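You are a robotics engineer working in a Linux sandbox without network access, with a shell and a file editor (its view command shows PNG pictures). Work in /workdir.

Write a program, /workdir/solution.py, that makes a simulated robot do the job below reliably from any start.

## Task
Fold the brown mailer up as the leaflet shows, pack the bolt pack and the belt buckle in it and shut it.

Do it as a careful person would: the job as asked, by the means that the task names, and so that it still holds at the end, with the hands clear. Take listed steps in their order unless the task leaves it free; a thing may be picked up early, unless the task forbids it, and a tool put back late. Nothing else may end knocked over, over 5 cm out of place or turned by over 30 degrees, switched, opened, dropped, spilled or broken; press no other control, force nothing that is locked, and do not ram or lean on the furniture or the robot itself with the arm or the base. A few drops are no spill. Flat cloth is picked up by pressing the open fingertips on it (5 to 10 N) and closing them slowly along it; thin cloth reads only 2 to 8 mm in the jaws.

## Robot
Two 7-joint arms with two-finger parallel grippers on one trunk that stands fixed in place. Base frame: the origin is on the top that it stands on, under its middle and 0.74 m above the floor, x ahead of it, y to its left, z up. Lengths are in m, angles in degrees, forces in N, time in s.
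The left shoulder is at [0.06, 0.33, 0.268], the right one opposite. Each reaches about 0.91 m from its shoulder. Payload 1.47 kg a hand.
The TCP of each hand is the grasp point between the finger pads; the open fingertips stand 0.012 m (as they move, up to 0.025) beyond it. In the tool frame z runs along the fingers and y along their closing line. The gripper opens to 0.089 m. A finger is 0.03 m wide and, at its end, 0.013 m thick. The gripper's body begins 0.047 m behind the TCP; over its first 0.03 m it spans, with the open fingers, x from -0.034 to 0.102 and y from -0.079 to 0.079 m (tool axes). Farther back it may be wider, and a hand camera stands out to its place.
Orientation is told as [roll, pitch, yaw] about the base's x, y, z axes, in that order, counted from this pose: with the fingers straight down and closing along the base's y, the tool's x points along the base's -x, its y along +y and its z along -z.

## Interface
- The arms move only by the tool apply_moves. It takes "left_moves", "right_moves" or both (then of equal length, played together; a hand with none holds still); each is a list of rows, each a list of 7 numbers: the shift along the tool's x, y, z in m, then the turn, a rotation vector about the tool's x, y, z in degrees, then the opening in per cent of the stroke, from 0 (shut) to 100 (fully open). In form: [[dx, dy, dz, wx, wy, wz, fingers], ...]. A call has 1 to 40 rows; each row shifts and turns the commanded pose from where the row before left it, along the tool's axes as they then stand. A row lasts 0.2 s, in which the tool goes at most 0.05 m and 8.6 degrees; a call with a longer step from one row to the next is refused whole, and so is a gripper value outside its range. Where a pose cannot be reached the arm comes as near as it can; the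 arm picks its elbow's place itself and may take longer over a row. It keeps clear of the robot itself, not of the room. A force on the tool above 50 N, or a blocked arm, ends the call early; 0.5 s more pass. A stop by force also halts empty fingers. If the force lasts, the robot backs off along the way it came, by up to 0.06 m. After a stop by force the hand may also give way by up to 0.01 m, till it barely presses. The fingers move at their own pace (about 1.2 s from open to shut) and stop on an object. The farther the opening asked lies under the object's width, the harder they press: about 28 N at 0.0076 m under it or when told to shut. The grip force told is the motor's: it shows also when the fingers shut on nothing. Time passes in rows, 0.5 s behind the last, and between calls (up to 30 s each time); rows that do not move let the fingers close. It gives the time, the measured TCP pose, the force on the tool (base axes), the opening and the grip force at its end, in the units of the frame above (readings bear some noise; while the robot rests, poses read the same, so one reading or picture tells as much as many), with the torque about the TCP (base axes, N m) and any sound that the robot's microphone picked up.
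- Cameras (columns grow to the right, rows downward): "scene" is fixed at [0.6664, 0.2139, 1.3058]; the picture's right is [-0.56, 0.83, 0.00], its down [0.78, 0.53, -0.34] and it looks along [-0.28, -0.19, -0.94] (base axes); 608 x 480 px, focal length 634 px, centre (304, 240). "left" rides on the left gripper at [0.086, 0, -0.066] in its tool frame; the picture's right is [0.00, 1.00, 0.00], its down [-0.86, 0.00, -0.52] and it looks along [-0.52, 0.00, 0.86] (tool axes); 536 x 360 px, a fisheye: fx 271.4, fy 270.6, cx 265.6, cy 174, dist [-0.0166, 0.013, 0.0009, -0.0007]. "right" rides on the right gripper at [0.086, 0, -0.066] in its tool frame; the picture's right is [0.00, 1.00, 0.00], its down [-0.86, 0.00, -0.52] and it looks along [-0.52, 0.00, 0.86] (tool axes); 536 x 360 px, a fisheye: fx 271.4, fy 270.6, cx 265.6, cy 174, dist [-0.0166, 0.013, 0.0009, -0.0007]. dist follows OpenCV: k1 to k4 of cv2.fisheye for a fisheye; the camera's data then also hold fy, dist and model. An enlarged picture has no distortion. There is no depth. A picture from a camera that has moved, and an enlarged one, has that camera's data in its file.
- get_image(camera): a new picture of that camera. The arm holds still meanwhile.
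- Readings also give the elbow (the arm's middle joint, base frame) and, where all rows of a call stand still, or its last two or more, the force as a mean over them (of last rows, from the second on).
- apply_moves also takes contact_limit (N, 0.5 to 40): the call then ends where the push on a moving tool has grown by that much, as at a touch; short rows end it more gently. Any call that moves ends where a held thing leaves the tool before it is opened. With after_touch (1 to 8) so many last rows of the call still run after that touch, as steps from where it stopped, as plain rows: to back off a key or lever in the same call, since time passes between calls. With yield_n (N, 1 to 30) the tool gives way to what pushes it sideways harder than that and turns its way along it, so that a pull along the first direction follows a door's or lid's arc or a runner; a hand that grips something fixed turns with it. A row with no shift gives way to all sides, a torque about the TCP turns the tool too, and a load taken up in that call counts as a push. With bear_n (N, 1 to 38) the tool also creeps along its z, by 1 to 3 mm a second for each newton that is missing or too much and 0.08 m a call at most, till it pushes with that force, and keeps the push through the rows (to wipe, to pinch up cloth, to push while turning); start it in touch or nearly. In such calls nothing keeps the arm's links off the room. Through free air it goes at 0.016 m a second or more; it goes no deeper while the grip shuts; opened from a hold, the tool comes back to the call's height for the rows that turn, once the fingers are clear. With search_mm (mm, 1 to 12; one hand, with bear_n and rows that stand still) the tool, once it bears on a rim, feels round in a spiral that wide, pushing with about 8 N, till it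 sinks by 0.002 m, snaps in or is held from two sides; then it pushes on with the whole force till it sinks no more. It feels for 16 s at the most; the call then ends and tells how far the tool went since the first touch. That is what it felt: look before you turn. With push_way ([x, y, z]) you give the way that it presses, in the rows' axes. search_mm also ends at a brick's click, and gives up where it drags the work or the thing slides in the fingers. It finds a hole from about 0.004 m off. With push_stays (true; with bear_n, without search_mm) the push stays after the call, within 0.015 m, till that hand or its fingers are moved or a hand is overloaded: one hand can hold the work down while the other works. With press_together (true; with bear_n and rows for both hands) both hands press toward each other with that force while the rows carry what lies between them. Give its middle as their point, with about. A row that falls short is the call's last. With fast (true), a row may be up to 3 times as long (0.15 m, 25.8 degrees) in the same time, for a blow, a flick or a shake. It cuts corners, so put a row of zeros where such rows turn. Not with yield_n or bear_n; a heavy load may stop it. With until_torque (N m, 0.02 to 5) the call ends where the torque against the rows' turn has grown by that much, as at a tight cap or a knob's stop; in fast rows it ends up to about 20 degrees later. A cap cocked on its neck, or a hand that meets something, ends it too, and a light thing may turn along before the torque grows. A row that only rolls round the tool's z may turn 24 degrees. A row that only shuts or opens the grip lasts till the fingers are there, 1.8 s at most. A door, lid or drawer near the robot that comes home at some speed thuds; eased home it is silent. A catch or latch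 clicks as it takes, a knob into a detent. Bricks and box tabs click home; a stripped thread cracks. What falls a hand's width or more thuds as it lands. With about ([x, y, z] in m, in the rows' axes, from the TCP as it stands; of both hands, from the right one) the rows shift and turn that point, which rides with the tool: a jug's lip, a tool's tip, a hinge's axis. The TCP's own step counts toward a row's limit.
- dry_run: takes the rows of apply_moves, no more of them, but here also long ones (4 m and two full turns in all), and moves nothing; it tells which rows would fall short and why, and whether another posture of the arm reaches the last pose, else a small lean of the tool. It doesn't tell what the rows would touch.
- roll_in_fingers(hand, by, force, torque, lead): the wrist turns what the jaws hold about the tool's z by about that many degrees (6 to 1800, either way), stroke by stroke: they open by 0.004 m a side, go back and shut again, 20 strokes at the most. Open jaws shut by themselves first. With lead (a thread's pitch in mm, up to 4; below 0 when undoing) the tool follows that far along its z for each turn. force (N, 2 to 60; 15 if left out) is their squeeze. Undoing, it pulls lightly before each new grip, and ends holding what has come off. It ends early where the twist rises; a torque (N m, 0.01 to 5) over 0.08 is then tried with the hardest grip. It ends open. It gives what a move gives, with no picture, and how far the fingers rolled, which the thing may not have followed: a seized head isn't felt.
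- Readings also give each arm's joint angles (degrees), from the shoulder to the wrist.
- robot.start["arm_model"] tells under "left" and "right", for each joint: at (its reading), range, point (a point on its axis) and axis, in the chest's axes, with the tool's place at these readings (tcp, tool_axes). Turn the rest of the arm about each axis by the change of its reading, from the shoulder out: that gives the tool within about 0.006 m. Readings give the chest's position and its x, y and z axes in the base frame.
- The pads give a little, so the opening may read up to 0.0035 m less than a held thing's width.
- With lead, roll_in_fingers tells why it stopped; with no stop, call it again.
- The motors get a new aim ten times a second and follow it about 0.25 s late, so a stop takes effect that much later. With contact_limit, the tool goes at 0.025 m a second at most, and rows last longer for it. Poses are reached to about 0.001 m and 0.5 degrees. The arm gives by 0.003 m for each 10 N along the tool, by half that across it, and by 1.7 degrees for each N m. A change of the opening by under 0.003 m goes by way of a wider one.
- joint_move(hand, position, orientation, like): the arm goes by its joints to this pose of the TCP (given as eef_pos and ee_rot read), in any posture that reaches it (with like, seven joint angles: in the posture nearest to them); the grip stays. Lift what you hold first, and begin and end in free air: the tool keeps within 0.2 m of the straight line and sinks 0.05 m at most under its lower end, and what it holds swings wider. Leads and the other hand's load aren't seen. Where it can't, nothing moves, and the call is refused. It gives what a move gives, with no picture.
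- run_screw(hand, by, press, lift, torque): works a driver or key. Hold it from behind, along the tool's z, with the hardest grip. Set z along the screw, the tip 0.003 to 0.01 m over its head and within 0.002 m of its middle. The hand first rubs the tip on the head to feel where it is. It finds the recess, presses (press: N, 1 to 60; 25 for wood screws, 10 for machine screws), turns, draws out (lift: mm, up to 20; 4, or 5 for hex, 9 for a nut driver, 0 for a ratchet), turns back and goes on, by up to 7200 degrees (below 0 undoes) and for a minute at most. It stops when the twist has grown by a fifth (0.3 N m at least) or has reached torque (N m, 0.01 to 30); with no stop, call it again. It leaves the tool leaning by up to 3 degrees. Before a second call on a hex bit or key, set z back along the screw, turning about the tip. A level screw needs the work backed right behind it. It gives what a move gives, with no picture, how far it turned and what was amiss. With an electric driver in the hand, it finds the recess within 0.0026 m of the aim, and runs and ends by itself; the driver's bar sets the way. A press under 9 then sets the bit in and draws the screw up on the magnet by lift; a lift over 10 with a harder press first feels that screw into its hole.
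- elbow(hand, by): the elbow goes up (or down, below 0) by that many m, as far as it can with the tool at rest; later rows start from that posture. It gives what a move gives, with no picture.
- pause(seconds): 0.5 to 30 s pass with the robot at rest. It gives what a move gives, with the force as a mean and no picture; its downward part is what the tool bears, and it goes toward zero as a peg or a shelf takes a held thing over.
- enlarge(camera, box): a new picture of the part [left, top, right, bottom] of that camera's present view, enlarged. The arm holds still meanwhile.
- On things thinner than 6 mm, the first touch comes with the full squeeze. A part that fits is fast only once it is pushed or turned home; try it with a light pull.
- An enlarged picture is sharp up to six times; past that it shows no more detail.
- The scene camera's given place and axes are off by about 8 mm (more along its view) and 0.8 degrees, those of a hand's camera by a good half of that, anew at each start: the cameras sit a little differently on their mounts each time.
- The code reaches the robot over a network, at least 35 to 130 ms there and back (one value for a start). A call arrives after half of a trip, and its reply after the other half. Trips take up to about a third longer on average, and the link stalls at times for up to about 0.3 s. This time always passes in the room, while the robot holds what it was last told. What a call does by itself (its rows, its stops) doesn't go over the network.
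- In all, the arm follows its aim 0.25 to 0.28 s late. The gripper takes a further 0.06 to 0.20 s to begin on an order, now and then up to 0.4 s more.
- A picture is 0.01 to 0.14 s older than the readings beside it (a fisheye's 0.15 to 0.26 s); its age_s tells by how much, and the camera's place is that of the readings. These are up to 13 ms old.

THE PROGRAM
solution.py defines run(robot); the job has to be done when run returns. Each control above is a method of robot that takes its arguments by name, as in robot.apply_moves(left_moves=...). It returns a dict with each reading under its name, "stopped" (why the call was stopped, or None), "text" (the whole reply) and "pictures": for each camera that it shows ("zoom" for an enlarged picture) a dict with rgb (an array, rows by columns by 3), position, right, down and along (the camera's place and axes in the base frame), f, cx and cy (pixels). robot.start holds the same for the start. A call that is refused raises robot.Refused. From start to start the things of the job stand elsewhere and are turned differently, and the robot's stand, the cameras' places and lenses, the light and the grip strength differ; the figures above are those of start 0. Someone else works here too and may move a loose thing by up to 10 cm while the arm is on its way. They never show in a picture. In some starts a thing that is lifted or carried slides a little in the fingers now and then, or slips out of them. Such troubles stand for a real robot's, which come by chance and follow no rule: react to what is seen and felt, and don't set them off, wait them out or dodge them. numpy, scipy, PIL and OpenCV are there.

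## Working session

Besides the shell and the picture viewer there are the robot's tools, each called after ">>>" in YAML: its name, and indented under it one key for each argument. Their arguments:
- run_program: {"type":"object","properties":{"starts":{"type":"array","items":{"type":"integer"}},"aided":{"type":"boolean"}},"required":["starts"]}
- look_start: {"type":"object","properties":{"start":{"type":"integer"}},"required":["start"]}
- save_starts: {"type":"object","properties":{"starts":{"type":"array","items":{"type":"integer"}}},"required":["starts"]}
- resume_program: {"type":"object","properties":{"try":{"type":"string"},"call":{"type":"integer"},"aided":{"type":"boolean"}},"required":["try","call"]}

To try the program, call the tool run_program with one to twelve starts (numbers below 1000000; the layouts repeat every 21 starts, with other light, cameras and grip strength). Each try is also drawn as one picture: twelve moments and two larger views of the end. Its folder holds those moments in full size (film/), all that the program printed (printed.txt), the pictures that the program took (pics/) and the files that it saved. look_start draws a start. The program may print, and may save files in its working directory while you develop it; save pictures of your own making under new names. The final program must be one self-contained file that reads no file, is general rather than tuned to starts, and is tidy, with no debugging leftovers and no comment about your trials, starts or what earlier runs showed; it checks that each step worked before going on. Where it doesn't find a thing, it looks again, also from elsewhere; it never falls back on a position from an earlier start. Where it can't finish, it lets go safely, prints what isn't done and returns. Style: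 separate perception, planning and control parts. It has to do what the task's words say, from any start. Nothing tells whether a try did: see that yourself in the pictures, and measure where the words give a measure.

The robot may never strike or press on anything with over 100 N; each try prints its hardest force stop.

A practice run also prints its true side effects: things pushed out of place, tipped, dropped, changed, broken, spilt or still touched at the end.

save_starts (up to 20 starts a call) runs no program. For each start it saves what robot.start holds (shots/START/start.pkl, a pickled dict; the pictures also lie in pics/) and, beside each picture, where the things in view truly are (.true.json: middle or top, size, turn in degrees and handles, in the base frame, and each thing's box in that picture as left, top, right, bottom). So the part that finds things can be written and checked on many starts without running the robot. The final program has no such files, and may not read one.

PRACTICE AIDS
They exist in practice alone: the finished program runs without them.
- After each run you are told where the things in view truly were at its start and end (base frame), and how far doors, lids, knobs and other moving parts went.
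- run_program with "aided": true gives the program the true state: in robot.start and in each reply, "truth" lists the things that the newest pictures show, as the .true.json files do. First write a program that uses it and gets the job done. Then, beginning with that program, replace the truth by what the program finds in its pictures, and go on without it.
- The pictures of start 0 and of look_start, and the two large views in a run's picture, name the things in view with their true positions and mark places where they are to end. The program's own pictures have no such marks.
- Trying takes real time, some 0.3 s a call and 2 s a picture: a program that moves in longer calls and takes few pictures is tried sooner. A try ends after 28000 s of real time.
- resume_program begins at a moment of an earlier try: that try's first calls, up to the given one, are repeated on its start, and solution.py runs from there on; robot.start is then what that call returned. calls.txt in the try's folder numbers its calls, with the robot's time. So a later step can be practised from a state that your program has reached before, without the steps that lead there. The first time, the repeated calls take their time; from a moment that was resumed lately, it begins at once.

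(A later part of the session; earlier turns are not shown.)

```bash
cd /workdir; cat src/d_strokes.py
```

```text
# ====================================================================== planning: the strokes
# A stroke is a dict of paths of the hand, in the order of their use. It is laid out in the mailer's frame for the
# side at +u; a mirrored frame gives the other side.

def slant(deg):
    """The direction in the v-z plane that rises by `deg` from +v."""
    return np.array([0, cos(deg), sin(deg)])


def on_front_wall(u, angle, reach):
    return np.array([u, -HALF_DEPTH, CARD / 2]) + reach * slant(180 - angle)


def on_lid(u, wall, lid, reach):
    """A point of the lid; `wall` and `lid` are the rise of the back wall and of the lid."""
    return np.array([u, HALF_DEPTH, CARD / 2]) + WALL * slant(wall) + reach * slant(lid)


def slide(start, goal, by, bulge=(0, 0)):
    """The frames of a mailer that slides from start to goal and turns by `by` on the way."""
    return [Frame(start.x + (goal.x - start.x) * f + bulge[0] * sin(180 * f),
                  start.y + (goal.y - start.y) * f + bulge[1] * sin(180 * f), start.yaw + by * f)
            for f in np.linspace(0, 1, 15)[1:]]


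def work_place(room, side, shift):
    """Where the mailer stands while this side is worked on: its flap then overhangs the table's edge."""
    if side > 0:
        return Frame(min(.29, room.front - .06), shift - .07, -60)
    return Frame(room.front - .092, shift - .085, 147)


def way_round(room, box, items):
    """The shift of the work places and the bulge of the slide to the first, such that the card keeps clear of the items."""
    outline = np.array([(*point, 0) for panel in PANELS.values() for a, b in zip(panel[3], panel[3][1:])
                        for point in np.linspace(a, b, 5)])
    low = outline[(np.abs(outline[:, 1]) < .12) & (outline[:, 0] < 0)]

    def merit(shift, bulge):
        first = work_place(room, 1, shift)
        swept = [frame.to_base(outline) for frame in slide(box, first, -((box.yaw - first.yaw) % 360), bulge)[3:]]
        swept = np.concatenate(swept + [work_place(room, -1, shift).to_base(low)])
        gap = min(np.linalg.norm(swept - item.frame.origin, axis=1).min() - item.size[0] / 2 for item in items)
        return min(gap, .025) - .2 * shift - .02 * np.linalg.norm(np.subtract(bulge, (.06, -.02)))
    return max(((shift, (x, y)) for shift in (0, .02, .04, .06) for x in (.03, .06) for y in (-.05, -.02, .01)), key=lambda w: merit(*w))


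def view_stroke(target, azimuth, elevation, distance, roll, width):
    """Sets the hand's camera off from the target by that bearing and distance, with the target clear of the fingers."""
    R = Frame(0, 0, 0).hand((0, 0, 0), bearing(azimuth, elevation + 17), bearing(azimuth, elevation - 73)).R
    R = turn(bearing(azimuth, elevation), roll) @ R
    return dict(view=[Hand(target + distance * bearing(azimuth, elevation) - R @ (.086, 0, -.066), R, width)])


def pinch_place(room, box):
    """Where the flat blank has to lie for its front wall to be pinched."""
    return Frame(room.front - .066, np.clip(box.y, -.12, .05), np.clip(box.yaw, 35, 50))


def drag_stroke(room, box, goal):
    """Sets the open fingertips on the flat blank and draws it towards the goal; the blank lags behind the fingers."""
    start = np.array([max(.19, box.x - .03), box.y, 0])
    end = start + 1.4 * (goal.to_base(box.from_base(start)) - start)
    twist = np.clip(1.4 * wrap(goal.yaw - box.yaw), -70, 70)
    frames = Frame(*start[:2], box.yaw), Frame(min(end[0], room.front - .055), end[1], box.yaw + twist)
    down, there = (frame.hand((0, 0, .009), UP, V, STROKE) for frame in frames)
    return dict(approach=[down.backed(.11), down], drag=[down, there])


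def front_wall_stroke(box, skew, angle):
    """Pinches the front wall where it overhangs the table, and folds it from `angle` to well past upright."""
    def pinch(angle, width=0.):
        along = slant(180 - angle)
        return box.hand(on_front_wall(.06, angle, .036), along * cos(skew) + U * sin(skew), U * cos(skew) - along * sin(skew), width)
    start = pinch(angle, .03)
    return dict(approach=[start.backed(.06).shifted(.1 * UP), start.backed(.06), start],
                fold=[pinch(a) for a in np.linspace(angle, 130, 14)],
                ease=[pinch(a) for a in range(120, 79, -10)],
                leave=[pinch(80, .03), pinch(80, .03).backed(.09)])


def holder(box, angle, u, reach, width=0., lean=22):
    """The hand that holds the mailer by its front wall and leans away from the side that is worked on."""
    return box.hand(on_front_wall(u, angle, reach), slant(180 - angle) * cos(lean) - U * sin(lean), -U, width)


def carry_stroke(frames, angle, **grip):
    """Grips the front wall, which stands at about `angle`, and slides the mailer through the frames."""
    start = holder(frames[0], 86, width=.05, **grip).shifted(frames[0].axes @ (0, -.04 * cos(angle), 0))
    end = holder(frames[-1], 86, width=.04, **grip)
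    return dict(approach=[start.backed(.07), start],
                carry=[holder(frame, 90, **grip) for frame in frames],
                leave=[holder(frames[-1], 86, **grip), end, end.backed(.08)])


def back_wall_stroke(box, wall, lid):
    """Pinches the lid's wing and, by way of the lid, folds the back wall as far as it goes."""
    def pinch(wall, lid, width=0.):
        return box.hand(on_lid(.108, wall, lid, .072), U, slant(lid), width)
    start = pinch(wall, lid, .03)
    return dict(approach=[start.backed(.05).shifted(.12 * UP), start.backed(.05), start],
                lift=[pinch(*angles) for angles in np.linspace((wall, lid), (70, 70), 8)],
                fold=[pinch(a, 75) for a in (80, 90, 100, 110, 120, 130, 140, 148, 154)],
                ease=[pinch(*a) for a in ((140, 73), (125, 68), (105, 62), (88, 55))],
                leave=[pinch(88, 55, .04), pinch(88, 55, .04).backed(.06)])


def ear_stroke(box, out):
    """Sweeps the front (out = -1) or back (out = 1) ear round with the shut fingers, far past square."""
    def paddle(angle):
        rise, roll, swing = 36, 0, 0
        if out > 0:
            rise, roll = np.interp(angle, (50, 110), (29, 36)), np.interp(angle, (40, 80), (30, 0))
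            swing = np.interp(angle, (0, 50, 100), (0, -15, 0))
        along, outward = bearing(-out * angle, 0), bearing(out * (90 - angle), 0)
        aim = bearing(swing, rise), slant(90 - roll)
        R = Frame(0, 0, 0).hand((0, 0, 0), *aim).R
        clear = CARD / 2 + .015 * abs(outward @ R[:, 0]) + .008 * abs(outward @ R[:, 1])
        return box.hand(np.array([.09, out * HALF_DEPTH, .022]) + .038 * along + clear * outward, *aim)
    start = paddle(0).shifted(box.axes @ (0, out * .022, 0))
    return dict(approach=[start.shifted(box.axes @ (.07, 0, .05 * (out < 0))), start.shifted(box.axes @ (.05, 0, 0)), start],
                fold=[paddle(a) for a in (0, 20, 40, 60, 80, 100, 120, 135, 160 if out > 0 else 153)],
                leave=[paddle(120), paddle(90), paddle(90).shifted(box.axes @ (.075, 0, .01))])


def nudge_stroke(box):
    """Pushes the lid's wing from behind, which sets the back wall upright again."""
    points = ((.175, .02, .05), (.175, .15, .05), (.112, .15, .055), (.112, .125, .08), (.112, .098, .097),
              (.112, .125, .075), (.19, .125, .075))
    return dict(nudge=[box.hand(p, bearing(0, 22), UP) for p in points])


def astride(box, u, z, pitch=90, width=.034):
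    """The hand astride the side wall, told by the tip of its inner finger."""
    middle = np.array([u, 0, z]) - width / 2 * bearing(0, pitch + 90)
    return box.hand(middle, bearing(0, pitch) - np.interp(pitch, (45, 65), (0, .2)) * V, -V, width)


def wall_grip(box, z, width):
    return astride(box, .09 - width / 2, z, 90, width)


def side_wall_stroke(box):
    """Scoops the side flap up, rolls it over the ears, and squeezes and draws its tabs into the floor's slots."""
    def scoop(angle, pitch, width=0., reach=.112):
        u, _, z = np.array([.0933, 0, CARD / 2]) + reach * bearing(0, angle) + .01 * bearing(0, angle - 90)
        return astride(box, u, z, pitch, width)

    def path(*points):
        return [astride(box, *p) for p in points]
    return dict(approach=path((.26, .08, 42, 0), (.25, -.025, 42, 0), (.207, -.025, 42, 0)),
                lift=[scoop(a, 42) for a in range(0, 61, 10)] + [scoop(75, 45, .034, .106), scoop(90, 55, .034, .102)],
                bend=path((.085, .098, 62), (.07, .085, 65), (.064, .07, 65)),
                crease=path((.075, .07, 65, .024), (.083, .069, 65, .018), (.083, .06, 65, .018)),
                roll=path((.079, .062, 65, .022), (.074, .059, 65, .026), (.069, .054, 68, .03), (.064, .045, 76),
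                          (.063, .032, 85), (.064, .022)),
                squeeze=path((.072, .022, 90, .025), (.078, .024, 90, .019)) + [wall_grip(box, .029, .009), wall_grip(box, .033, .002)],
                draw=[wall_grip(box, .018, .002)],
                release=[wall_grip(box, .022, .002), wall_grip(box, .022, .03), wall_grip(box, .085, .03)],
                press=path((.086, .085, 90, 0), (.086, .07, 90, 0), (.086, .058, 90, 0)),
                leave=path((.086, .1, 90, 0)))


def turn_stroke(box, frames):
    """Carries the mailer by its finished side wall."""
    def grip(frame, z=.04, width=0.):
        return frame.mirrored(box.side).hand((.09, -.01, z), UP, -V, width)
    return dict(approach=[grip(box, .12, .03), grip(box, width=.03)],
                carry=[grip(box)] + [grip(f, .044) for f in frames] + [grip(frames[-1])],
                leave=[grip(frames[-1], width=.03), grip(frames[-1], .13, .03)])


def tuck_stroke(box, wall, lid):
    """Pinches the tuck flap's end and folds it a little past square; it has to stay springy to hold the lid."""
    def pinch(angle, width=0.):
        along = slant(lid + angle)
        return box.hand(on_lid(.057, wall, lid, LID) + .027 * along, U + .2 * along, along, width)
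    return dict(approach=[pinch(0, .08).backed(.1), pinch(0, .08)],
                fold=[pinch(a) for a in range(0, 111, 10)],
                ease=[pinch(a) for a in (95, 80, 65)],
                leave=[pinch(65, .03), pinch(65, .03).backed(.1)])


def on_wing(wall, lid, angle, reach):
    """A point of the wing, and the direction in which the wing stands from its hinge."""
    across = U * cos(angle) + slant(lid + 90) * sin(angle)
    return on_lid(WING_HINGE, wall, lid, .066) + reach * across, across


def wing_bend_stroke(box, wall, lid):
    """Pinches the wing and bends it up."""
    def pinch(angle, width=0.):
        return box.hand(*on_wing(wall, lid, angle, .028), slant(lid), width)
    return dict(approach=[pinch(0, .06).backed(.08), pinch(0, .06)],
                fold=[pinch(a) for a in range(0, 81, 10)],
                ease=[pinch(60), pinch(45)],
                leave=[pinch(45, .03), pinch(45, .03).backed(.06)])


def wing_squeeze_stroke(box, wall, lid, lower):
    """Sweeps the wing over with one finger and squeezes it against the lid, so that it stays folded.

    With `lower`, the same grip then tips the lid forwards."""
    def sweep(angle):
        tip = on_wing(wall, lid, angle, .04)[0] + .003 * on_wing(wall, lid, angle - 90, 0)[1]
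        return box.hand(tip - .03 * slant(lid + 90), U, slant(lid), .052)

    def squeeze(rise, width=0.):
        tip = on_lid(.05, wall, rise, .066) + (.003 + .1 * width) * slant(rise + 90)
        return box.hand(tip, U + .3 * lower * slant(rise), slant(rise), width)
    rest = 125 if lower else lid
    return dict(approach=[sweep(15).backed(.05), sweep(15)],
                sweep=[sweep(a) for a in range(30, 141, 10)],
                squeeze=[squeeze(lid, .052), squeeze(lid)],
                lower=[squeeze(a) for a in np.linspace(lid, 148, 11) if lower],
                leave=[squeeze(136)] * lower + [squeeze(rest), squeeze(rest, .04), squeeze(rest, .04).backed(.1)])


def item_stroke(item, frame, level, lean, way):
    """Comes down on an item that lies at `frame`. The wrist leans along its length; `way` is the end that the camera is at."""
    height = level + .35 * item.size[2] + .012 * abs(sin(lean))
    down = frame.hand((item.grip - .006 * sin(lean), 0, height), bearing(0, 90 - lean), way * bearing(0, -lean), item.size[1])
    above = down.backed(.1)
    return dict(approach=[above, down.backed(.03)], down=[down], up=[down.shifted(.03 * UP), above.shifted(.04 * UP)])


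def opened(stroke, width, *names):
    """The stroke with that opening in the named paths, and shut in the others."""
    return {name: [hand.opened(width * (name in names)) for hand in path] for name, path in stroke.items()}


def free_spots(room, box, item, others):
    """Places on the table where the item can lie in easy reach, the nearest first."""
    spots = np.array([(x, y, 0) for x in np.arange(room.front - .065, .13, -.02) for y in np.arange(room.end - .88, room.end - .06, .02)])
    good = box_gap(box.from_base(spots), (-.1, -.06, -1), (.1, .2, 1)) > .09
    for centre, radius in [(SHOULDER[arm], .245) for arm in OTHER] + [((0, 0), .17)] + [(o.values, .14) for o in others]:
        good &= np.linalg.norm(spots[:, :2] - centre[:2], axis=1) > radius
    return sorted(spots[good], key=lambda spot: np.linalg.norm(spot - item.frame.origin))


def backstop_stroke(box):
    """Sets the open fingertips behind the back wall."""
    stop = box.hand((-.02, HALF_DEPTH + .006, .03), slant(18), -UP, .07)
    return dict(approach=[stop.backed(.06), stop], leave=[stop.backed(.08)])


def shut_stroke(box):
    """Straddles the ridge of lid and tuck flap, leads the flap in behind the front wall and presses the lid down."""
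    def spanning(lid, clear, front, width):
        rear = on_lid(0, 89, lid, .05) + (CARD / 2 + clear) * slant(lid - 90)
        across = unit(front - rear)
        return box.hand((front - width / 2 * across) if front[2] > .07 else (rear + width / 2 * across), np.cross(across, U), U, width)

    def straddle(lid, tuck, clear, width):
        on_flap = on_lid(0, 89, lid, LID) + .036 * slant(lid + tuck) + CARD / 2 * slant(lid + tuck - 90)
        return spanning(lid, clear, on_flap, width)

    def press(lid):
        return spanning(lid, 0, np.array([0, -.06, .07]), .066)
    start = straddle(116, 52, .02, .085)
    return dict(approach=[start.backed(.06), start],
                lead=[straddle(*a) for a in ((125, 62, .02, .085), (133, 76, .014, .085), (139, 92, .008, .078),
                                             (144, 104, .004, .07), (149, 112, 0, .062), (154, 110, 0, .062), (158, 107, 0, .062))],
                press=[press(164), press(173), press(179)],
                leave=[press(179).backed(.08)])
```

```bash
cd /workdir; cat src/e_control.py; cat dev/hook.py dev/dbg.py dev/mk.sh dev/off.py dev/pk.py dev/viz.py
```

```text
# ====================================================================== control

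class Arms:
    """Moves the arms and keeps the newest readings."""

    def __init__(self, robot, room):
        self.robot, self.room, self.reply = robot, room, robot.start
        self.aim = {}
        for arm in OTHER:
            self.aim[arm] = self.measured(arm)
        self.clicks = 0

    def note(self, reply):
        self.reply = reply
        self.clicks += sum(line.count('click') for line in reply['text'].splitlines() if 'heard' in line)

    def measured(self, arm):
        R = Rotation.from_euler('xyz', self.reply[arm + '_ee_rot'], degrees=True).as_matrix() @ FINGERS_DOWN
        width = self.aim[arm].width if arm in self.aim else self.opening(arm)
        return Hand(self.reply[arm + '_eef_pos'], R, width)

    def joints(self, arm):
        return np.array(self.reply[arm + '_joint angles'], float)

    def opening(self, arm):
        return float(np.clip(self.reply[arm + '_gripper_width'], 0, STROKE))

    def force(self, arm):
        return np.array(self.reply[arm + '_ft_force'], float)

    def move(self, arm, path, step=.012, swing=5, sliding=False, **options):
        """Takes the hand along the path. Tells whether a touch, where one was asked for, ended the move."""
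        hands = between([self.aim[arm]] + list(path), step, swing)
        while hands:
            rows, batch, hands = [], hands[:40], hands[40:]
            for hand in batch:
                last, self.aim[arm] = self.aim[arm], hand
                spin = np.degrees(Rotation.from_matrix(last.R.T @ hand.R).as_rotvec())
                rows.append([float(x) for x in (*last.R.T @ (hand.p - last.p), *spin, min(100, 100 * hand.width / STROKE))])
            self.note(self.robot.apply_moves(**{arm + '_moves': rows}, **options))
            stopped = self.reply['stopped'] or ''
            short = np.linalg.norm(self.measured(arm).p - self.aim[arm].p) > .018
            if stopped or short:
                self.aim[arm] = self.measured(arm)
            if 'changed by as much' in stopped:
                return True
            if 'left the tool' in stopped and sliding:
                row = re.search(r'row (\d+)', stopped)
                hands = between([self.aim[arm]] + batch[int(row[1]) - 1 if row else -1:] + hands, step, swing)
            elif stopped or short:
                raise Trouble(f'the {arm} arm did not get through: {stopped or "it fell short"}')
        return False

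    def grip(self, arm, width):
        if abs(width - self.aim[arm].width) > .001:
            self.move(arm, [self.aim[arm].opened(width)])

    def prepare(self, arm, *strokes, either_way=False, at=('table', 'work'), margin=.004, aside=-np.inf):
        """Brings the hand to the start of one of the strokes, in a posture that suits all of it, and gives that stroke.

        With either_way, the hand may also be turned by half a turn about the fingers. The whole arm starts at least
        `aside` out on its own side."""
        if either_way:
            strokes += tuple({name: [hand.flipped() for hand in path] for name, path in s.items()} for s in strokes)
        paths = [sum(stroke.values(), []) for stroke in strokes]
        other = self.joints(OTHER[arm])
        ways = [(index, first) for score, index, first in best_postures(self.room, arm, paths, self.joints(arm), other, at)
                if score > margin and (-handedness(arm) * spheres(arm, first)[0, :, 1] - RADIUS).min() > aside]
        for index, first in ways[:6]:
            way = route(self.room, arm, self.joints(arm), first, other)
            if way:
                try:
                    for posture in way[:-1]:
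                        p, R = tool_pose(arm, posture)
                        self.swing(arm, Hand(p[0], R[0], self.aim[arm].width), posture)
                    self.swing(arm, paths[index][0].opened(self.aim[arm].width), first)
                except self.robot.Refused:
                    continue
                self.grip(arm, paths[index][0].width)
                return strokes[index]
        raise NoWay(f'the {arm} arm finds no way to its work')

    def park(self, arm):
        """Takes the arm out of the other's way."""
        places = [Frame(0, 0, 0).hand((.45, -handedness(arm) * y, .25), UP, U, self.aim[arm].width) for y in (.36, .28)]
        if min(np.linalg.norm(place.p - self.aim[arm].p) for place in places) > .02:
            self.prepare(arm, *(dict(park=[place]) for place in places), either_way=True, at=(), aside=.13)

    def swing(self, arm, hand, posture):
        angles = Rotation.from_matrix(hand.R @ FINGERS_DOWN).as_euler('xyz', degrees=True)
        self.note(self.robot.joint_move(hand=arm, position=hand.p.tolist(), orientation=angles.tolist(), like=posture.tolist()))
        self.aim[arm] = hand
        if self.reply['stopped']:
            self.aim[arm] = self.measured(arm)
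            raise Trouble(f'the {arm} arm was stopped on its way: {self.reply["stopped"]}')

    def wait(self, seconds):
        self.note(self.robot.pause(seconds=seconds))

    def feel(self, arm, what, low, high):
        """Checks by the opening that the shut fingers hold what they should."""
        if not low < self.opening(arm) < high:
            raise Trouble(f'the {arm} hand has not got {what}')

    def withdraw(self, arm):
        """Opens the fingers and draws the hand back out of the work."""
        try:
            self.grip(arm, min(STROKE, max(self.opening(arm) + .012, .035)))
            self.move(arm, [self.aim[arm].backed(.08)], step=.008, sliding=True)
        except (Trouble, self.robot.Refused) as trouble:
            print(trouble)


class Eyes:
    """Takes the hands' cameras to where they see things."""

    def __init__(self, arms):
        self.arms, self.mounts = arms, {arm: np.zeros(6) for arm in OTHER}

    def picture(self, arm):
        self.arms.wait(.5)
        data = self.arms.robot.get_image(camera=arm)['pictures'][arm]
        return Picture(data, self.mounts[arm], robot_spheres(self.arms.reply))

    def pictures(self, arm, target, bearings, distance, rolls=(0, 180, 90, -90)):
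        """Pictures of the target, from each of the bearings that the arm can reach."""
        for azimuth, elevation in bearings:
            views = [view_stroke(np.array(target), azimuth, elevation, distance, roll, self.arms.aim[arm].width) for roll in rolls]
            try:
                self.arms.prepare(arm, *views, at=(), margin=.015)
                yield self.picture(arm)
            except NoWay:
                continue

    def calibrate(self, arm, mailer):
        """Finds the flat blank, and from several views of it how the camera truly sits on the hand. Gives the pictures."""
        views = ((-.11, (0, -30)), (0, (-100, -140, -70)), (.11, (0, -30)), (0, (100, 50)))
        for elevations in ((73, 60), (56, 66)):
            pictures = []
            for y, azimuths in views:
                bearings = [(handedness(arm) * a, e) for e in elevations for a in azimuths]
                pictures += islice(self.pictures(arm, (.22, handedness(arm) * y, 0), bearings, .38, rolls=(0,)), 1)
            self.mounts[arm][:] = 0
            if len(pictures) > 1:
                search(mailer, pictures, np.arange(.06, .38, .016), np.arange(-.26, .27, .016), range(0, 360, 9))
                if fit(mailer, pictures, mount=self.mounts[arm]) > .6:
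                    return pictures
        raise Trouble('the flat blank is not found')

    def find_mailer(self, mailer, azimuth, folds):
        target = mailer.frame.to_base((0, .03, .02))
        bearings = [(azimuth + a, e) for a, e in ((0, 62), (30, 66), (-30, 66), (0, 48), (70, 70), (-70, 70))]
        if not any(locate_mailer(mailer, picture, folds) for picture in self.pictures('right', target, bearings, .36)):
            raise Trouble('the mailer is not found')

    def find_item(self, item, box, middles):
        """Looks for the item round each of these places, with the arm of that side."""
        for middle in middles:
            arm = 'left' if middle[1] > box.y + .05 else 'right'
            away = np.degrees(np.arctan2(middle[1] - SHOULDER[arm][1], middle[0] - SHOULDER[arm][0]))
            bearings = [(away + a, e) for a, e in ((0, 73), (60, 73), (-60, 73), (0, 55), (90, 55), (-90, 55))]
            for picture in islice(self.pictures(arm, (*middle[:2], 0), bearings, .32), 2):
                if locate_item(item, picture, middle, .16, box):
                    return
        raise Trouble(f'the {item.name} is not found')
import pickle, sys
NP = [0]; JOB = []
def true_pose(r):
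    """Pose of the mailer from all pivots that ride with the floor."""
    m = truth(r, 'brown mailer')
    return np.array([*m['centre'][:2], m['yaw']]) if m else None
def _picture(self, arm):
    self.arms.wait(.5)
    reply = self.arms.robot.get_image(camera=arm); data = reply['pictures'][arm]; NP[0] += 1
    job = JOB[0]; self.last = reply
    pickle.dump(dict(arm=arm, data=data, reading={k: v for k, v in self.arms.reply.items() if k not in ('pictures', 'truth')}, truth=reply.get('truth', []),
                     mount=self.mounts[arm].copy(), mailer=job.mailer.values.copy(), items=[(i.values.copy(), i.level) for i in job.items],
                     who=[sys._getframe(k).f_code.co_name for k in range(1, 6)]), open('p%02d.pkl' % NP[0], 'wb'))
    return Picture(data, self.mounts[arm], robot_spheres(self.arms.reply))
Eyes.picture = _picture
_init = Job.__init__
def _job(self, robot): _init(self, robot); JOB.append(self)
Job.__init__ = _job
def _wrap(cls, name, after):
    f = getattr(cls, name)
    def g(self, *a, **k):
        try: out = f(self, *a, **k)
        except BaseException as e:
            after(self, a, k, e); raise
        after(self, a, k, out); return out
    setattr(cls, name, g)
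def _caller(n=3):
    f = sys._getframe(n); names = []
    while f and len(names) < 2:
        if f.f_code.co_name not in ('g', 'right', 'grip', '<genexpr>'): names.append(f.f_code.co_name)
        f = f.f_back
    return '<'.join(names)
NC = [0]; LAST = ['']
def _note(self, a, k, out):
    r = self.reply; NC[0] += 1
    if r['stopped']: trace('   STOP', r['stopped'][:160])
    for l in r['text'].splitlines():
        if 'heard' in l: trace('   ', l[:100])
_wrap(Arms, 'note', _note)
def _changes(r):
    now = dict(w.split('=') for w in state(r).split() if '=' in w); old = LAST[0] or {}
    if not now: return ''
    LAST[0] = {**old, **now}; m = truth(r, 'brown mailer')
    return (f"M{m['centre'][0]:.3f},{m['centre'][1]:.3f},{m['yaw']:.0f}" + (f" tilt{m['tilt']}" if m['tilt'] else '') if m else '') + ' ' + ' '.join(f'{k}={v}' for k, v in now.items() if abs(float(v) - float(old.get(k, 0))) > 1)
def _move(self, a, k, out):
    arm = a[0]; r = self.reply
    trace('  t%.0f %s %s %s F%s w%.4f %s %s' % (r['t'], arm[0], _caller(), sys._getframe(2).f_locals.get('name', '') if sys._getframe(2).f_code.co_name == 'right' else '', np.round(self.force(arm)).astype(int), self.opening(arm), _changes(r), out if out else ''))
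_wrap(Arms, 'move', _move)
def _prepare(self, a, k, out):
    trace('  t%.0f %s prepare %s' % (self.reply['t'], a[0][0], _caller()), out if isinstance(out, BaseException) else np.round(self.joints(a[0])).astype(int))
_wrap(Arms, 'prepare', _prepare)
KEY = lambda k: SHORT({'front': 'front wall', 'back': 'back wall', 'tuck': 'tuck flap'}.get(k, k)) if isinstance(k, str) else ('r' if k[1] > 0 else 'l') + SHORT({'outer': 'outer wall', 'top': 'wall top', 'inner': 'inner wall', 'wing': 'lid wing'}.get(k[0], k[0]))
def _found(self, a, k, out):
    M = a[0] if isinstance(a[0], Mailer) else a[1]; r = self.last; T = true_pose(r); tr = {SHORT(t['name']): t['now'] for t in r.get('truth', []) if 'now' in t and 'mailer' in t['name']}
    trace(' SEEN p%02d' % NP[0], M.values[:3].round(4), 'err', None if T is None else np.r_[(M.values[:2] - T[:2]) * 1000, wrap(M.values[2] - T[2])].round(1),
          ' '.join('%s=%.0f/%s' % (KEY(k), M[k], '%.0f' % tr[KEY(k)] if KEY(k) in tr else '?') for k in PANELS if k != 'floor' and (M[k] or abs(tr.get(KEY(k), 0)) > 2)), out if isinstance(out, BaseException) else '')
_wrap(Eyes, 'find_mailer', _found); _wrap(Eyes, 'calibrate', _found)
def _item(self, a, k, out):
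    it = a[0]; t = truth(self.last, it.name)
    trace(' SEEN p%02d' % NP[0], it.name, it.values.round(4), it.level, 'err', t and np.r_[(it.values[:2] - t['centre'][:2]) * 1000, wrap(it.values[2] - t['yaw'])].round(1), out or '')
_wrap(Eyes, 'find_item', _item)
_fit = fit
def fit(body, pictures, folds=(), mount=None):
    q = _fit(body, pictures, folds, mount); trace('   fit p%02d %s %.2f' % (NP[0], body.name, q), '' if mount is None else (mount * 1000).round(1)); return q
_steps = Job.steps; STOP = [99]; FIRST = [0]
def steps(self):
    def logged(i, name, step):
        def f(*a):
            trace('STEP %d %s t%.0f' % (i, name, self.arms.reply['t']), 'room %.3f %.3f' % (self.room.front, self.room.end) if i == 1 else '')
            pickle.dump(dict(t=self.arms.reply['t'], mailer=self.mailer.values, items=[(it.values, it.level) for it in self.items], room=(self.room.front, self.room.end), mounts=self.eyes.mounts,
                             shift=self.shift, bulge=self.bulge, side=self.side, aim={h: (a.p, a.R, a.width) for h, a in self.arms.aim.items()},
                             hold=self.hold and (self.hold.args[0].__dict__, self.hold.keywords)), open('s%02d_%d.pkl' % (i, self.arms.reply['t']), 'wb'))
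            try: step(*a)
            except BaseException as e: trace('TROUBLE', repr(e)); raise
        return f
    return [(name, logged(i, name, step), *a) for i, (name, step, *a) in enumerate(_steps(self))][FIRST[0]:STOP[0]]
Job.steps = steps


LOG = open('log.txt', 'w')
np.set_printoptions(precision=4, suppress=True, linewidth=200)
def trace(*a):
    print(*a, file=LOG, flush=True)
def truth(r, name):
    for t in r.get('truth', []):
        if t['name'] == name: return t
SHORT = lambda n: ''.join(w[0] for w in n.replace('brown mailer ', '').split())
def state(r):
    m = truth(r, 'brown mailer')
    return 't%.0f ' % r.get('t', 0) + (f"M{m['centre']} y{m['yaw']:.0f} t{m['tilt']} " if m else '') + ' '.join(f"{SHORT(t['name'])}={t['now']:.0f}" for t in sorted(r.get('truth', []), key=lambda t: t['name']) if 'now' in t and abs(t['now']) > 0.9 and 'mailer' in t['name'])
def true_frame(r):
    m = truth(r, 'brown mailer'); return Frame(*m['centre'][:2], m['yaw'])
CAM = {}
def zoom(robot, X, rad):
    if not CAM: CAM.update(robot.start['pictures']['scene'] if 'scene' in robot.start.get('pictures', {}) else robot.get_image(camera='scene')['pictures']['scene'])
    p = CAM; d = np.array(X) - p['position']; z = d @ p['along']
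    c = np.array([p['cx'] + p['f'] * (d @ p['right']) / z, p['cy'] + p['f'] * (d @ p['down']) / z]); h = min(239, rad * p['f'] / np.linalg.norm(d)); w = h * 608 / 480
    c = np.clip(c, [w, h], [608 - w, 480 - h])
    return robot.enlarge(camera='scene', box=[int(c[0] - w), int(c[1] - h), int(c[0] + w), int(c[1] + h)])
Room.gap = lambda *a, **k: Room.gaps(*a, **k).min(0)
#!/bin/bash
cd /workdir; cat src/[a-f]_*.py dev/dbg.py dev/hook.py dev/$1.py > solution.py
# offline helpers
import sys,pickle,json,glob,os
os.chdir('/tmp')
for f in sorted(glob.glob('/workdir/src/[a-f]_*.py'))+['/workdir/dev/dbg.py']: exec(compile(open(f).read(),f,'exec'))
trace=print
CORNER={0:(.37,.49),1:(.32,.39),3:(.32,.39),6:(.32,.39),5:(.37,.39),10:(.37,.39),**{k:(.37,.44) for k in(2,4,7,8,18)},**{k:(.37,.49) for k in(13,15,16)},**{k:(.37,.54) for k in(9,11,12,14,17,19,20)}}
def start(s):
    r=pickle.load(open(f'/workdir/shots/{s}/start.pkl','rb')); T={}
    for f in glob.glob(f'/workdir/shots/{s}/pics/*.true.json')+glob.glob(f'/workdir/shots/{(s+21)%42}/pics/*.true.json'):
        for t in json.load(open(f))['things']: T.setdefault(t['name'],t)
    r['truth']=list(T.values()); return r
def why(room,arm,path,now,other):
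    b=best_postures(room,arm,[path],now,other)
    if not b:
        seeds=np.random.default_rng(0).uniform(JOINT_LOW,JOINT_HIGH,(100,7))
        print('unreachable at',[i for i,h in enumerate(path) if not solve(arm,h,seeds,40)[1].any()],'of',len(path)); return
    for c,p,q in b[:1]:
        T=follow(arm,q,path)[0][:,0]; C=spheres(arm,T); out={}
        for i,box in enumerate(room.fixed): out['fix%d'%i]=np.where(LINK>=2,box_gap(C,*box)-RADIUS,1)
        near=(LINK>=3)&(LINK<7); out['table']=np.where(near,box_gap(C,*room.table)-RADIUS,1)
        out['handtable']=np.where((LINK==7)&~FINGER,box_gap(C,(-1,-2,-.04),(room.front,room.end,-.008))-RADIUS,1)
        for i,(f,box) in enumerate(room.work): out['work%d'%i]=np.where(near,box_gap(f.from_base(C),*box)-RADIUS,1)
        d=lambda a,ra,b,rb:(np.linalg.norm(a[:,:,None]-b[:,None],axis=-1)-ra[:,None]-rb).min(2)
        out['self']=np.where(LINK>=5,d(C,RADIUS,C[:,LINK<=2],RADIUS[LINK<=2]),1); m=(LINK==3)|(LINK==4); out['self2']=np.where(LINK==7,d(C,RADIUS,C[:,m],RADIUS[m]),1)
        if other is not None: out['other']=np.where(LINK>=2,d(C,RADIUS,spheres(OTHER[arm],other),RADIUS),1)
        print('  why %.3f'%c,np.round(T[0]),np.round(T[-1]),'J6min %.0f J4 %.0f-%.0f lim %.0f'%(np.abs(T[:,5]).min(),T[:,3].min(),T[:,3].max(),np.minimum(T-JOINT_LOW,JOINT_HIGH-T).min()),' '.join('%s=%.3f@%d/%d:s%d'%(k,v.min(),v.min(1).argmin(),len(T),v.min(0).argmin()-len(LINK_SPHERES)) for k,v in out.items() if v.min()<.025))
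WHY=False
_prep=Arms.prepare
def prep(s,arm,path,*a,**k):
    try: return _prep(s,arm,path,*a,**k)
    except Trouble:
        if WHY: why(s.room,arm,sum(path.values(),[]),s.joints(arm),s.joints(OTHER[arm]))
        raise
Arms.prepare=prep
exec(open('/workdir/dev/off.py').read()); exec(open('/workdir/dev/viz.py').read())
def load(run):
    return [pickle.load(open(f,'rb')) for f in sorted(glob.glob(f'/workdir/runs/{run}/p[0-9]*.pkl'))]
def pic(d,mount=None): return Picture(d['data'],d['mount'] if mount is None else mount,robot_spheres(d['reading']))
def fine_pose(things):
    """Mailer pose from the pivots and centres that ride with the floor (flat panels only)."""
    K={'front wall':((0,-.0565),(0,-.0879)),'back wall':((0,.0565),(0,.0879))}
    for s,n in((1,'right'),(-1,'left')): K.update({n+' outer wall':((s*.0933,0),(s*.1248,0)),n+' wall top':(None,(s*.1596,0)),n+' inner wall':(None,(s*.1945,0))})
    A=[];B=[]
    for t in things:
        n=t['name'].replace('brown mailer ','')
        if t['name']=='brown mailer': A.append((0,0)); B.append(t['centre'][:2])
        if n in K:
            if K[n][0]: A.append(K[n][0]); B.append(t['pivot'][:2])
            if abs(t['now'])<2 and t['centre'][2]<.004: A.append(K[n][1]); B.append(t['centre'][:2])
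    if len(A)<3: return np.full(3,np.nan)
    A=np.array(A)@[1,1j]; B=np.array(B)@[1,1j]; z=((B-B.mean())*(A-A.mean()).conj()).sum(); z/=abs(z); c=B.mean()-z*A.mean()
    return np.array([c.real,c.imag,np.degrees(np.angle(z))])
def err(v,T): e=v[:3]-T; return np.array([*(e[:2]*1000),wrap(e[2])]).round(2)
from PIL import Image,ImageDraw
def overlay(p,rgb,bodies,k=1.5,crop=None,label=''):
    im=cv2.resize((rgb*(.55+.45*p.maps['clear'][...,None])).astype(np.uint8),None,fx=k,fy=k,interpolation=cv2.INTER_CUBIC)
    for b in bodies:
        idx,n,e,f=match_edges(b,p,3); q=p.project(b.rim()[idx,0]); ok=f&(np.abs(((e-q)*n).sum(1))<1.5)
        for a,o in zip(q,ok): cv2.circle(im,tuple(np.round(((a+.5)*k-.5)*16).astype(int)),14,(0,255,0) if o else (255,0,0),-1,cv2.LINE_AA,4)
    I=Image.fromarray(im)
    if crop: I=I.crop([int(c*k) for c in crop])
    ImageDraw.Draw(I).text((4,4),label,fill=(255,255,0)); return I
def sheet(L,cols):
    w,h=L[0].size; out=Image.new('RGB',(w*cols,h*-(-len(L)//cols)))
    for i,I in enumerate(L): out.paste(I,(i%cols*w,i//cols*h))
    out.save('/workdir/pics/a.png')
```

```bash
cd /workdir; cat src/f_job.py; cat dev/t19.py
```

```text
# ====================================================================== the job

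class Job:
    """The steps of the job. The left hand holds the mailer and the right hand folds it."""

    def __init__(self, robot):
        self.arms = Arms(robot, Room())
        self.eyes = Eyes(self.arms)
        self.mailer, self.items = Mailer(), [bolt_pack(), belt_buckle()]
        self.shift, self.bulge = 0., (0, 0)
        self.side = 0          # the side of the mailer that faces the right arm, once it is at a work place
        self.hold = None       # while the left hand holds the front wall: its pose for an angle of that wall

    @property
    def room(self):
        return self.arms.room

    @property
    def box(self):
        return self.mailer.frame

    def steps(self):
        pack, buckle = self.items
        return [('looking round', self.survey),
                ('folding the front wall', self.raise_front_wall),
                ('folding the back wall', self.raise_back_wall),
                ('folding the first ears', self.fold_ears, 1),
                ('locking the first side wall', self.roll_wall, 1),
                ('turning the mailer round', self.turn_round, 1),
                ('folding the second ears', self.fold_ears, -1),
                ('locking the second side wall', self.roll_wall, -1),
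                ('folding the tuck flap', self.fold_tuck, -1),
                ('folding the first wing', self.fold_wing, -1, False),
                ('turning the mailer back', self.turn_round, -1),
                ('packing the bolt pack', self.pack, pack, .028, 0),
                ('packing the belt buckle', self.pack, buckle, -.031, .002),
                ('folding the second wing', self.fold_wing, 1, True),
                ('shutting the lid', self.shut)]

    # ------------------------------------------------------------------ helpers

    def right(self, stroke, *names, **options):
        for name in names:
            self.arms.move('right', stroke[name], **options)

    def mind(self):
        """Has the arms keep clear of the mailer as it stands now."""
        self.room.work = [(self.box, ((-.145, -.07, -1), (.145, .07, .07)))]
        if self.mailer['back'] > 30 and self.mailer['lid'] < 70:
            lid = self.box.from_base(np.concatenate(self.mailer.fill(self.mailer.branch('lid'))))
            for part in (lid[lid[:, 2] <= np.median(lid[:, 2])], lid[lid[:, 2] >= np.median(lid[:, 2])]):
                self.room.work.append((self.box, (part.min(0), part.max(0))))

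    def look(self, *folds):
        """Sees where the mailer is, and how the named folds stand."""
        self.mind()
        azimuth = self.box.yaw + {1: -20, -1: 200}[self.side] if self.side else -45
        self.eyes.find_mailer(self.mailer, azimuth, folds)
        self.mind()

    def check(self, folds):
        """`folds` gives the angle that each fold should have now and the least that will do."""
        for key, (angle, _) in folds.items():
            self.mailer[key] = angle
        self.look(*folds)
        for key, (_, least) in folds.items():
            if self.mailer[key] < least:
                raise Trouble(f'the {key if isinstance(key, str) else key[0]} panel stands at {self.mailer[key]:.0f} degrees')

    def take_hold(self, side, u, reach):
        """Has the left hand hold the mailer by its front wall, upright, at the work place for this side.

        Where the left hand cannot fetch the mailer, the right hand brings it."""
        goal = work_place(self.room, side, self.shift)
        for _ in range(5):
            by = wrap(goal.yaw - self.box.yaw)
            there = np.linalg.norm(goal.origin - self.box.origin) < .012 and abs(by) < 5
            if self.hold and there and self.arms.opening('left') > .0015:
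                return
            self.let_go()
            frames = [self.box] + ([] if there else slide(self.box, goal, by, (0, 0) if self.side else self.bulge))
            frames, angle = [frame.mirrored(side) for frame in frames], min(self.mailer['front'], 86)
            self.arms.park('right')
            try:
                arm, stroke = 'left', self.arms.prepare('left', carry_stroke(frames, angle, u=u, reach=reach), margin=.005 if there else .012)
            except NoWay:
                self.arms.park('left')
                arm, stroke = 'right', self.arms.prepare('right', carry_stroke(frames, angle, u=.035, reach=reach, lean=0), either_way=True)
            try:
                self.arms.move(arm, stroke['approach'], step=.015)
                self.arms.grip(arm, 0)
                self.arms.feel(arm, 'the front wall', .0015, .006)
                self.arms.move(arm, stroke['carry'], step=.02)
                self.mailer.put(frames[-1])
                self.mailer['front'], self.side = 90, side
                if arm == 'left':
                    self.hold = partial(holder, frames[-1], u=u, reach=reach)
                else:
                    self.arms.move(arm, stroke['leave'], step=.02, sliding=True)
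                    self.mailer['front'] = angle
            except Trouble as trouble:
                print(trouble)
                self.arms.withdraw(arm)
                self.arms.park(arm)
            self.look('front')
        raise Trouble('the mailer does not come to its work place')

    def recover(self):
        """After trouble, sets down what a hand carries and takes the hands out of the work; the holding hand stays."""
        for arm in ('right',) if self.hold else ('right', 'left'):
            hand = self.arms.aim[arm]
            if hand.width == 0 and self.arms.opening(arm) > .035:
                self.arms.move(arm, [hand.shifted((.025 - hand.p[2]) * UP)], step=.005, contact_limit=4.)
            if self.room.gaps(arm, self.arms.joints(arm), None).min() < .015:
                self.arms.withdraw(arm)

    def let_go(self):
        if self.hold:
            hold, self.hold = self.hold, None
            self.arms.move('left', [hold(86), hold(86, width=.04), hold(86, width=.04).backed(.08)], step=.02, sliding=True)
            self.arms.park('left')

    # ------------------------------------------------------------------ steps

    def survey(self):
        """Measures the table and the cameras, and finds the things. The left arm waits till the shelf's place is known."""
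        pictures = list(islice(self.eyes.pictures('right', (.2, .22, 0), [(-90, 45), (-110, 45), (-70, 40), (-90, 32)], .52), 1))
        pictures += self.eyes.calibrate('right', self.mailer)
        self.arms.room = Room(table_edge(pictures, 0, np.arange(-.4, .36, .004)), table_edge(pictures, 1, np.arange(.12, .3, .002)))
        self.arms.park('right')
        self.eyes.calibrate('left', self.mailer)
        self.arms.park('left')
        for item, first in zip(self.items, (-1, 1)):
            self.eyes.find_item(item, self.box, [(.2, first * y) for y in (.31, -.31, 0)])
        self.arms.park('left')

    def drag(self):
        stroke = self.arms.prepare('right', drag_stroke(self.room, self.box, pinch_place(self.room, self.box)), either_way=True)
        self.right(stroke, 'approach', step=.02)
        if self.arms.move('right', [self.arms.aim['right'].shifted(-.012 * UP)], step=.003, contact_limit=2.):
            sink = self.arms.aim['right'].p - stroke['drag'][0].p - .002 * UP
            self.arms.move('right', [hand.shifted(sink) for hand in stroke['drag']], step=.008, swing=4)
            goal = pinch_place(self.room, self.box)
            self.mailer.values[:3] += .7 * (np.array([goal.x, goal.y, goal.yaw]) - self.mailer.values[:3])
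        self.arms.move('right', [self.arms.aim['right'].backed(.1)], step=.02)

    def reach_front_wall(self):
        """Draws the blank forward and round till a finger can get under its front wall. Gives the stroke that folds it."""
        for _ in range(10):
            self.look('front')
            angle = self.mailer['front']
            if self.box.to_base(on_front_wall(.06, 0, .036))[0] > self.room.front + .02 or angle > 25:
                try:
                    strokes = [front_wall_stroke(self.box, skew - self.box.yaw, angle) for skew in (42, 50, 58)]
                    return self.arms.prepare('right', *strokes, margin=.02)
                except NoWay:
                    pass
            self.drag()
        raise Trouble('the blank does not follow the fingers')

    def raise_front_wall(self):
        stroke = self.reach_front_wall()
        self.right(stroke, 'approach')
        self.arms.grip('right', 0)
        self.arms.feel('right', 'the front wall', .0015, .006)
        self.right(stroke, 'fold', 'ease', 'leave')
        self.check({'front': (72, 50)})
        self.shift, self.bulge = way_round(self.room, self.box, self.items)

    def raise_back_wall(self):
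        self.take_hold(1, -.05, .028)
        wall, lid = self.mailer['back'], self.mailer['back'] + self.mailer['lid']
        stroke = self.arms.prepare('right', back_wall_stroke(self.box, wall, lid))
        self.right(stroke, 'approach')
        self.arms.grip('right', 0)
        self.arms.feel('right', 'the wing', .0015, .006)
        self.right(stroke, 'lift')
        self.arms.move('left', [self.hold(85), self.hold(80)])
        self.right(stroke, 'fold')
        self.arms.wait(10)
        self.right(stroke, 'ease', 'leave')
        self.arms.move('left', [self.hold(85), self.hold(90)])
        self.mailer['lid'] = -38
        self.check({'back': (84, 70), 'lid': (-38, -90)})

    def fold_ears(self, side):
        self.take_hold(side, -.05 if side > 0 else -.043, .028)
        box = self.box.mirrored(side)
        for out in (-1, 1):
            stroke = self.arms.prepare('right', ear_stroke(box, out) | (nudge_stroke(box) if out > 0 and side > 0 else {}))
            self.right(stroke, 'approach', 'fold')
            self.arms.wait(10)
            self.right(stroke, *list(stroke)[2:])
        self.check({('front ear', side): (88, 55), ('back ear', side): (88, 55)})

    def roll_wall(self, side):
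        stroke = self.arms.prepare('right', side_wall_stroke(self.box.mirrored(side)))
        clicks = self.arms.clicks
        self.right(stroke, 'approach', 'lift', 'bend', sliding=True)
        self.right(stroke, 'crease', step=.005, sliding=True)
        self.arms.wait(4)
        self.right(stroke, 'roll', step=.006, sliding=True)
        for _ in range(3):
            self.right(stroke, 'squeeze', 'draw', step=.002, sliding=True)
            self.right(stroke, 'release', sliding=True)
            self.right(stroke, 'press', step=.004)
            self.right(stroke, 'leave')
            if self.arms.clicks >= clicks + 2:
                break
            self.right(dict(again=[stroke['roll'][-1].backed(.07), stroke['roll'][-1]]), 'again', step=.006)
        else:
            raise Trouble('the tabs of the side wall have not clicked')
        for name in ('outer', 'top', 'inner', 'front ear', 'back ear'):
            self.mailer[name, side] = 90
        self.look()

    def turn_round(self, side):
        """Turns the mailer by a finished side wall, the lid passing outside, till the other side is at hand."""
        self.let_go()
        self.mailer['front'] = 86
        self.look()
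        goal = work_place(self.room, -side, self.shift)
        goal = Frame(max(goal.x, .26), goal.y, goal.yaw)
        frames = slide(self.box, goal, -side * ((side * (self.box.yaw - goal.yaw) + 90) % 360 - 90))
        stroke = self.arms.prepare('right', turn_stroke(self.box.mirrored(side), frames), either_way=True)
        self.right(stroke, 'approach')
        self.arms.grip('right', 0)
        self.arms.feel('right', 'the side wall', .006, .014)
        self.right(stroke, 'carry', step=.02, swing=7)
        self.right(stroke, 'leave')
        self.mailer.put(goal)
        self.side = -side
        self.look()

    def lid_angles(self):
        return self.mailer['back'], self.mailer['back'] + self.mailer['lid']

    def fold_tuck(self, side):
        stroke = self.arms.prepare('right', tuck_stroke(self.box.mirrored(side), *self.lid_angles()))
        self.right(stroke, 'approach')
        self.arms.grip('right', 0)
        self.arms.feel('right', 'the tuck flap', .0015, .006)
        self.right(stroke, 'fold')
        self.arms.wait(3)
        self.right(stroke, 'ease', 'leave')
        self.check({'tuck': (62, 40)})

    def fold_wing(self, side, last):
        """Folds a wing of the lid so that it stays. After the last one, the lid is tipped forwards."""
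        self.take_hold(side, -.043, .036 if last else .028)
        box = self.box.mirrored(side)
        if self.mailer['wing', side] < 25:
            stroke = self.arms.prepare('right', wing_bend_stroke(box, *self.lid_angles()))
            self.right(stroke, 'approach')
            self.arms.grip('right', 0)
            self.arms.feel('right', 'the wing', .0015, .006)
            self.right(stroke, 'fold', 'ease', 'leave')
        stroke = self.arms.prepare('right', wing_squeeze_stroke(box, *self.lid_angles(), last))
        self.right(stroke, 'approach', 'sweep', 'squeeze', sliding=True)
        self.arms.feel('right', 'the wing on the lid', .005, .014)
        if last:
            self.let_go()
            self.right(stroke, 'lower', sliding=True)
            self.mailer['lid'] = 33
        self.arms.wait(10)
        self.right(stroke, 'leave', sliding=True)
        self.check({'lid': (self.mailer['lid'], -90), ('wing', side): (103, 80)})

    def pack(self, item, u, v):
        """Lays the item across the mailer's floor at (u, v). One that lies awkwardly is first set down in easy reach."""
        for _ in range(6):
            self.eyes.find_item(item, self.box, [item.frame.origin, self.box.origin, (.2, -.31), (.2, .31)])
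            here, askew = self.box.from_base(item.frame.origin), abs(wrap(2 * (item.frame.yaw - self.box.yaw) + 180)) / 2
            if abs(here[0] - u) < .012 and abs(here[1] - v) < .0555 - item.size[0] / 2 - .003 and askew < 10:
                return
            arm, lean, way = self.pick(item)
            spots = free_spots(self.room, self.box, item, [other for other in self.items if other is not item])
            places = [(Frame(*spot[:2], yaw), 0) for spot in spots[:30:3] for yaw in range(0, 360, 60)]
            if lean == 0 and (way > 0 or not item.grip):
                places.insert(0, (Frame(*self.box.to_base((u, v, 0))[:2], self.box.yaw - 90 * way), CARD))
            self.lay_down(arm, item, places, lean, way)
            self.arms.park(arm)
            self.look()
        raise Trouble(f'the {item.name} does not come to lie in the mailer')

    def pick(self, item):
        """Picks the item up, upright if it can be. Tells the arm and how the hand has it."""
        arms = sorted(OTHER, key=lambda arm: abs(SHOULDER[arm][1] - item.frame.y))
        upright = [(arm, 0, way) for arm in arms for way in ((1,) if item.grip else (1, -1))]
        leaning = [(arms[0], sign * lean, way) for lean in (0, 25, 40, 55) for sign in (1, -1) for way in (1, -1)]
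        width = .056 if item.level else .076
        for arm, lean, way in upright + leaning:
            def stroke():
                return opened(item_stroke(item, item.frame, item.level, lean, way), width, 'approach', 'down')
            try:
                self.arms.park(OTHER[arm])
                self.arms.prepare(arm, stroke(), at=('table', 'work') if item.level else ('table',), margin=.008)
            except NoWay:
                continue
            seen = item.frame
            if not locate_item(item, self.eyes.picture(arm), seen.origin, .03, self.box) or abs(wrap(item.frame.yaw - seen.yaw)) > 12:
                raise Trouble(f'the {item.name} is no longer where it was')
            self.arms.move(arm, stroke()['approach'], step=.02)
            if self.arms.move(arm, stroke()['down'], step=.005, contact_limit=6.):
                raise Trouble(f'the fingers met something beside the {item.name}')
            self.arms.grip(arm, 0)
            self.arms.feel(arm, f'the {item.name}', item.size[1] - .007, item.size[1] + .004)
            self.arms.move(arm, stroke()['up'], step=.015)
            self.arms.feel(arm, f'the {item.name}', item.size[1] - .007, item.size[1] + .004)
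            return arm, lean, way
        raise Trouble(f'the {item.name} is out of reach')

    def lay_down(self, arm, item, places, lean, way):
        """Sets the held item down at the first of the places (frame, level) that the hand gets to."""
        for frame, level in places:
            stroke = opened(item_stroke(item, frame, level + .001, lean, way), item.size[1] + .008, 'up')
            try:
                self.arms.prepare(arm, stroke, at=('table', 'work') if level else ('table',), margin=.008)
            except NoWay:
                continue
            self.arms.feel(arm, f'the {item.name}', item.size[1] - .007, item.size[1] + .004)
            self.arms.move(arm, stroke['approach'] + stroke['down'], step=.004, contact_limit=5.)
            if self.arms.aim[arm].p[2] > stroke['down'][0].p[2] + .012:
                self.arms.move(arm, stroke['approach'][:1])
                continue
            self.arms.grip(arm, stroke['up'][0].width)
            self.arms.move(arm, stroke['up'])
            item.put(frame)
            item.level = level
            return
        raise Trouble(f'the {arm} arm finds no place for the {item.name}')

    def shut(self):
        stop = self.arms.prepare('left', backstop_stroke(self.box), either_way=True)
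        self.arms.move('left', stop['approach'])
        stroke = self.arms.prepare('right', shut_stroke(self.box), either_way=True)
        self.right(stroke, 'approach')
        self.right(stroke, 'lead', 'press', step=.004, swing=3, sliding=True)
        self.right(stroke, 'leave')
        self.arms.move('left', stop['leave'])
        for key in (('wing', 1), ('wing', -1), 'front', 'back', 'lid'):
            self.mailer[key] = 90
        self.mind()
        self.arms.park('left')
        self.check({'lid': (89, 84), 'tuck': (92, 80)})
        self.arms.park('right')


def run(robot):
    job = Job(robot)
    steps = job.steps()
    failures = 0
    while steps and failures < 3:
        name, step, *arguments = steps[0]
        try:
            if failures:
                job.recover()
            step(*arguments)
            steps, failures = steps[1:], 0
        except (Trouble, robot.Refused) as trouble:
            print(f'Trouble in {name}: {trouble}')
            failures += 1
    if steps:
        for way_out in (job.recover, job.let_go):
            try:
                way_out()
            except (Trouble, robot.Refused) as trouble:
                print(f'Trouble in letting go: {trouble}')
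        print('Not done: ' + ', '.join(name for name, *_ in steps) + '.')
    else:
        print('The mailer is folded, packed and shut.')
# kinematic dry run of the whole job on saved starts
exec(open("/workdir/dev/off.py").read()); exec(open("/workdir/dev/fake.py").read()); import time,io,contextlib
from multiprocessing import Pool
def one(s):
    global table_edge,fit,search,locate_mailer,locate_item,best_postures
    R=Fake(s,physics=False); r=start(s); T={n:truth(r,n) for n in('brown mailer','bolt pack','belt buckle')}; buf=io.StringIO(); seen=set(); t0=time.time(); low={}
    for n in T:
        if T[n] is None: T[n]={'centre':[.2,.38 if 'buck' in n else -.25],'yaw':30}
    def put(b,n):
        if n not in seen: b.put(Frame(*T[n]['centre'][:2],T[n]['yaw'])); seen.add(n)
        return True
    table_edge=lambda p,a,o:CORNER[s%21][a]; fit=lambda *a,**k:1; search=lambda m,*a:put(m,'brown mailer'); locate_mailer=lambda *a:True; locate_item=lambda it,*a:put(it,it.name)
    Eyes.picture=lambda e,a:None; Arms.feel=lambda *a:None; Arms.opening=lambda a,h:max(.003,a.reply[h+'_gripper_width']) if a.reply[h+'_gripper_width']<.03 else .03
    _am=R.apply_moves
    def am(**k):
        o=_am(**k); o['text']='heard: click, click'
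        if k.get('contact_limit')==2.: o['stopped']='changed by as much'
        return o
    R.apply_moves=am
    def prep(a,arm,*st,**k):
        who=sys._getframe(1).f_code.co_name
        q0=a.joints(arm); t1=time.time()
        try: o=_prep(a,arm,*st,**k)
        except NoWay:
            print('-'+who[:6]+arm[0]+'%.0f'%(time.time()-t1),end=' ')
            if who=='park': print(np.round(q0))
            if who not in('pictures','pick','lay_down'): why(a.room,arm,sum(st[0].values(),[]),a.joints(arm),a.joints(OTHER[arm]))
            raise
        c=comfort(a.room,arm,follow(arm,a.joints(arm),sum(o.values(),[]))[0],a.joints(OTHER[arm]),k.get('at',('table','work')))[0]
        if os.environ.get('V') and arm[0] in os.environ['V']: print('\n',who,arm[0],np.round(q0),'->',np.round(a.joints(arm)),'%.0f %.1fs'%(1000*c,time.time()-t1),end='')
        if c<.015: print('%s:%s=%.0f'%(who,arm[0],1000*c),end=' ')
        if who=='pick': print('PICK',arm[0],sys._getframe(1).f_locals['lean'],end=' ')
        if who=='take_hold' and not low: low[1]=1; print('shift',sys._getframe(1).f_locals['self'].shift,sys._getframe(1).f_locals['self'].bulge,end=' ')
        return o
    Arms.prepare=prep
    with contextlib.redirect_stdout(buf): run(R)
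    return '%d t=%.0f cpu=%.0f gap=%.3f '%(s,R.t,time.time()-t0,R.mingap)+buf.getvalue().strip()[:3000 if os.environ.get('V') else 700]
if __name__=='__main__':
    for o in Pool(2,maxtasksperchild=1).imap(one,eval(sys.argv[1])): print(o,flush=True)
```

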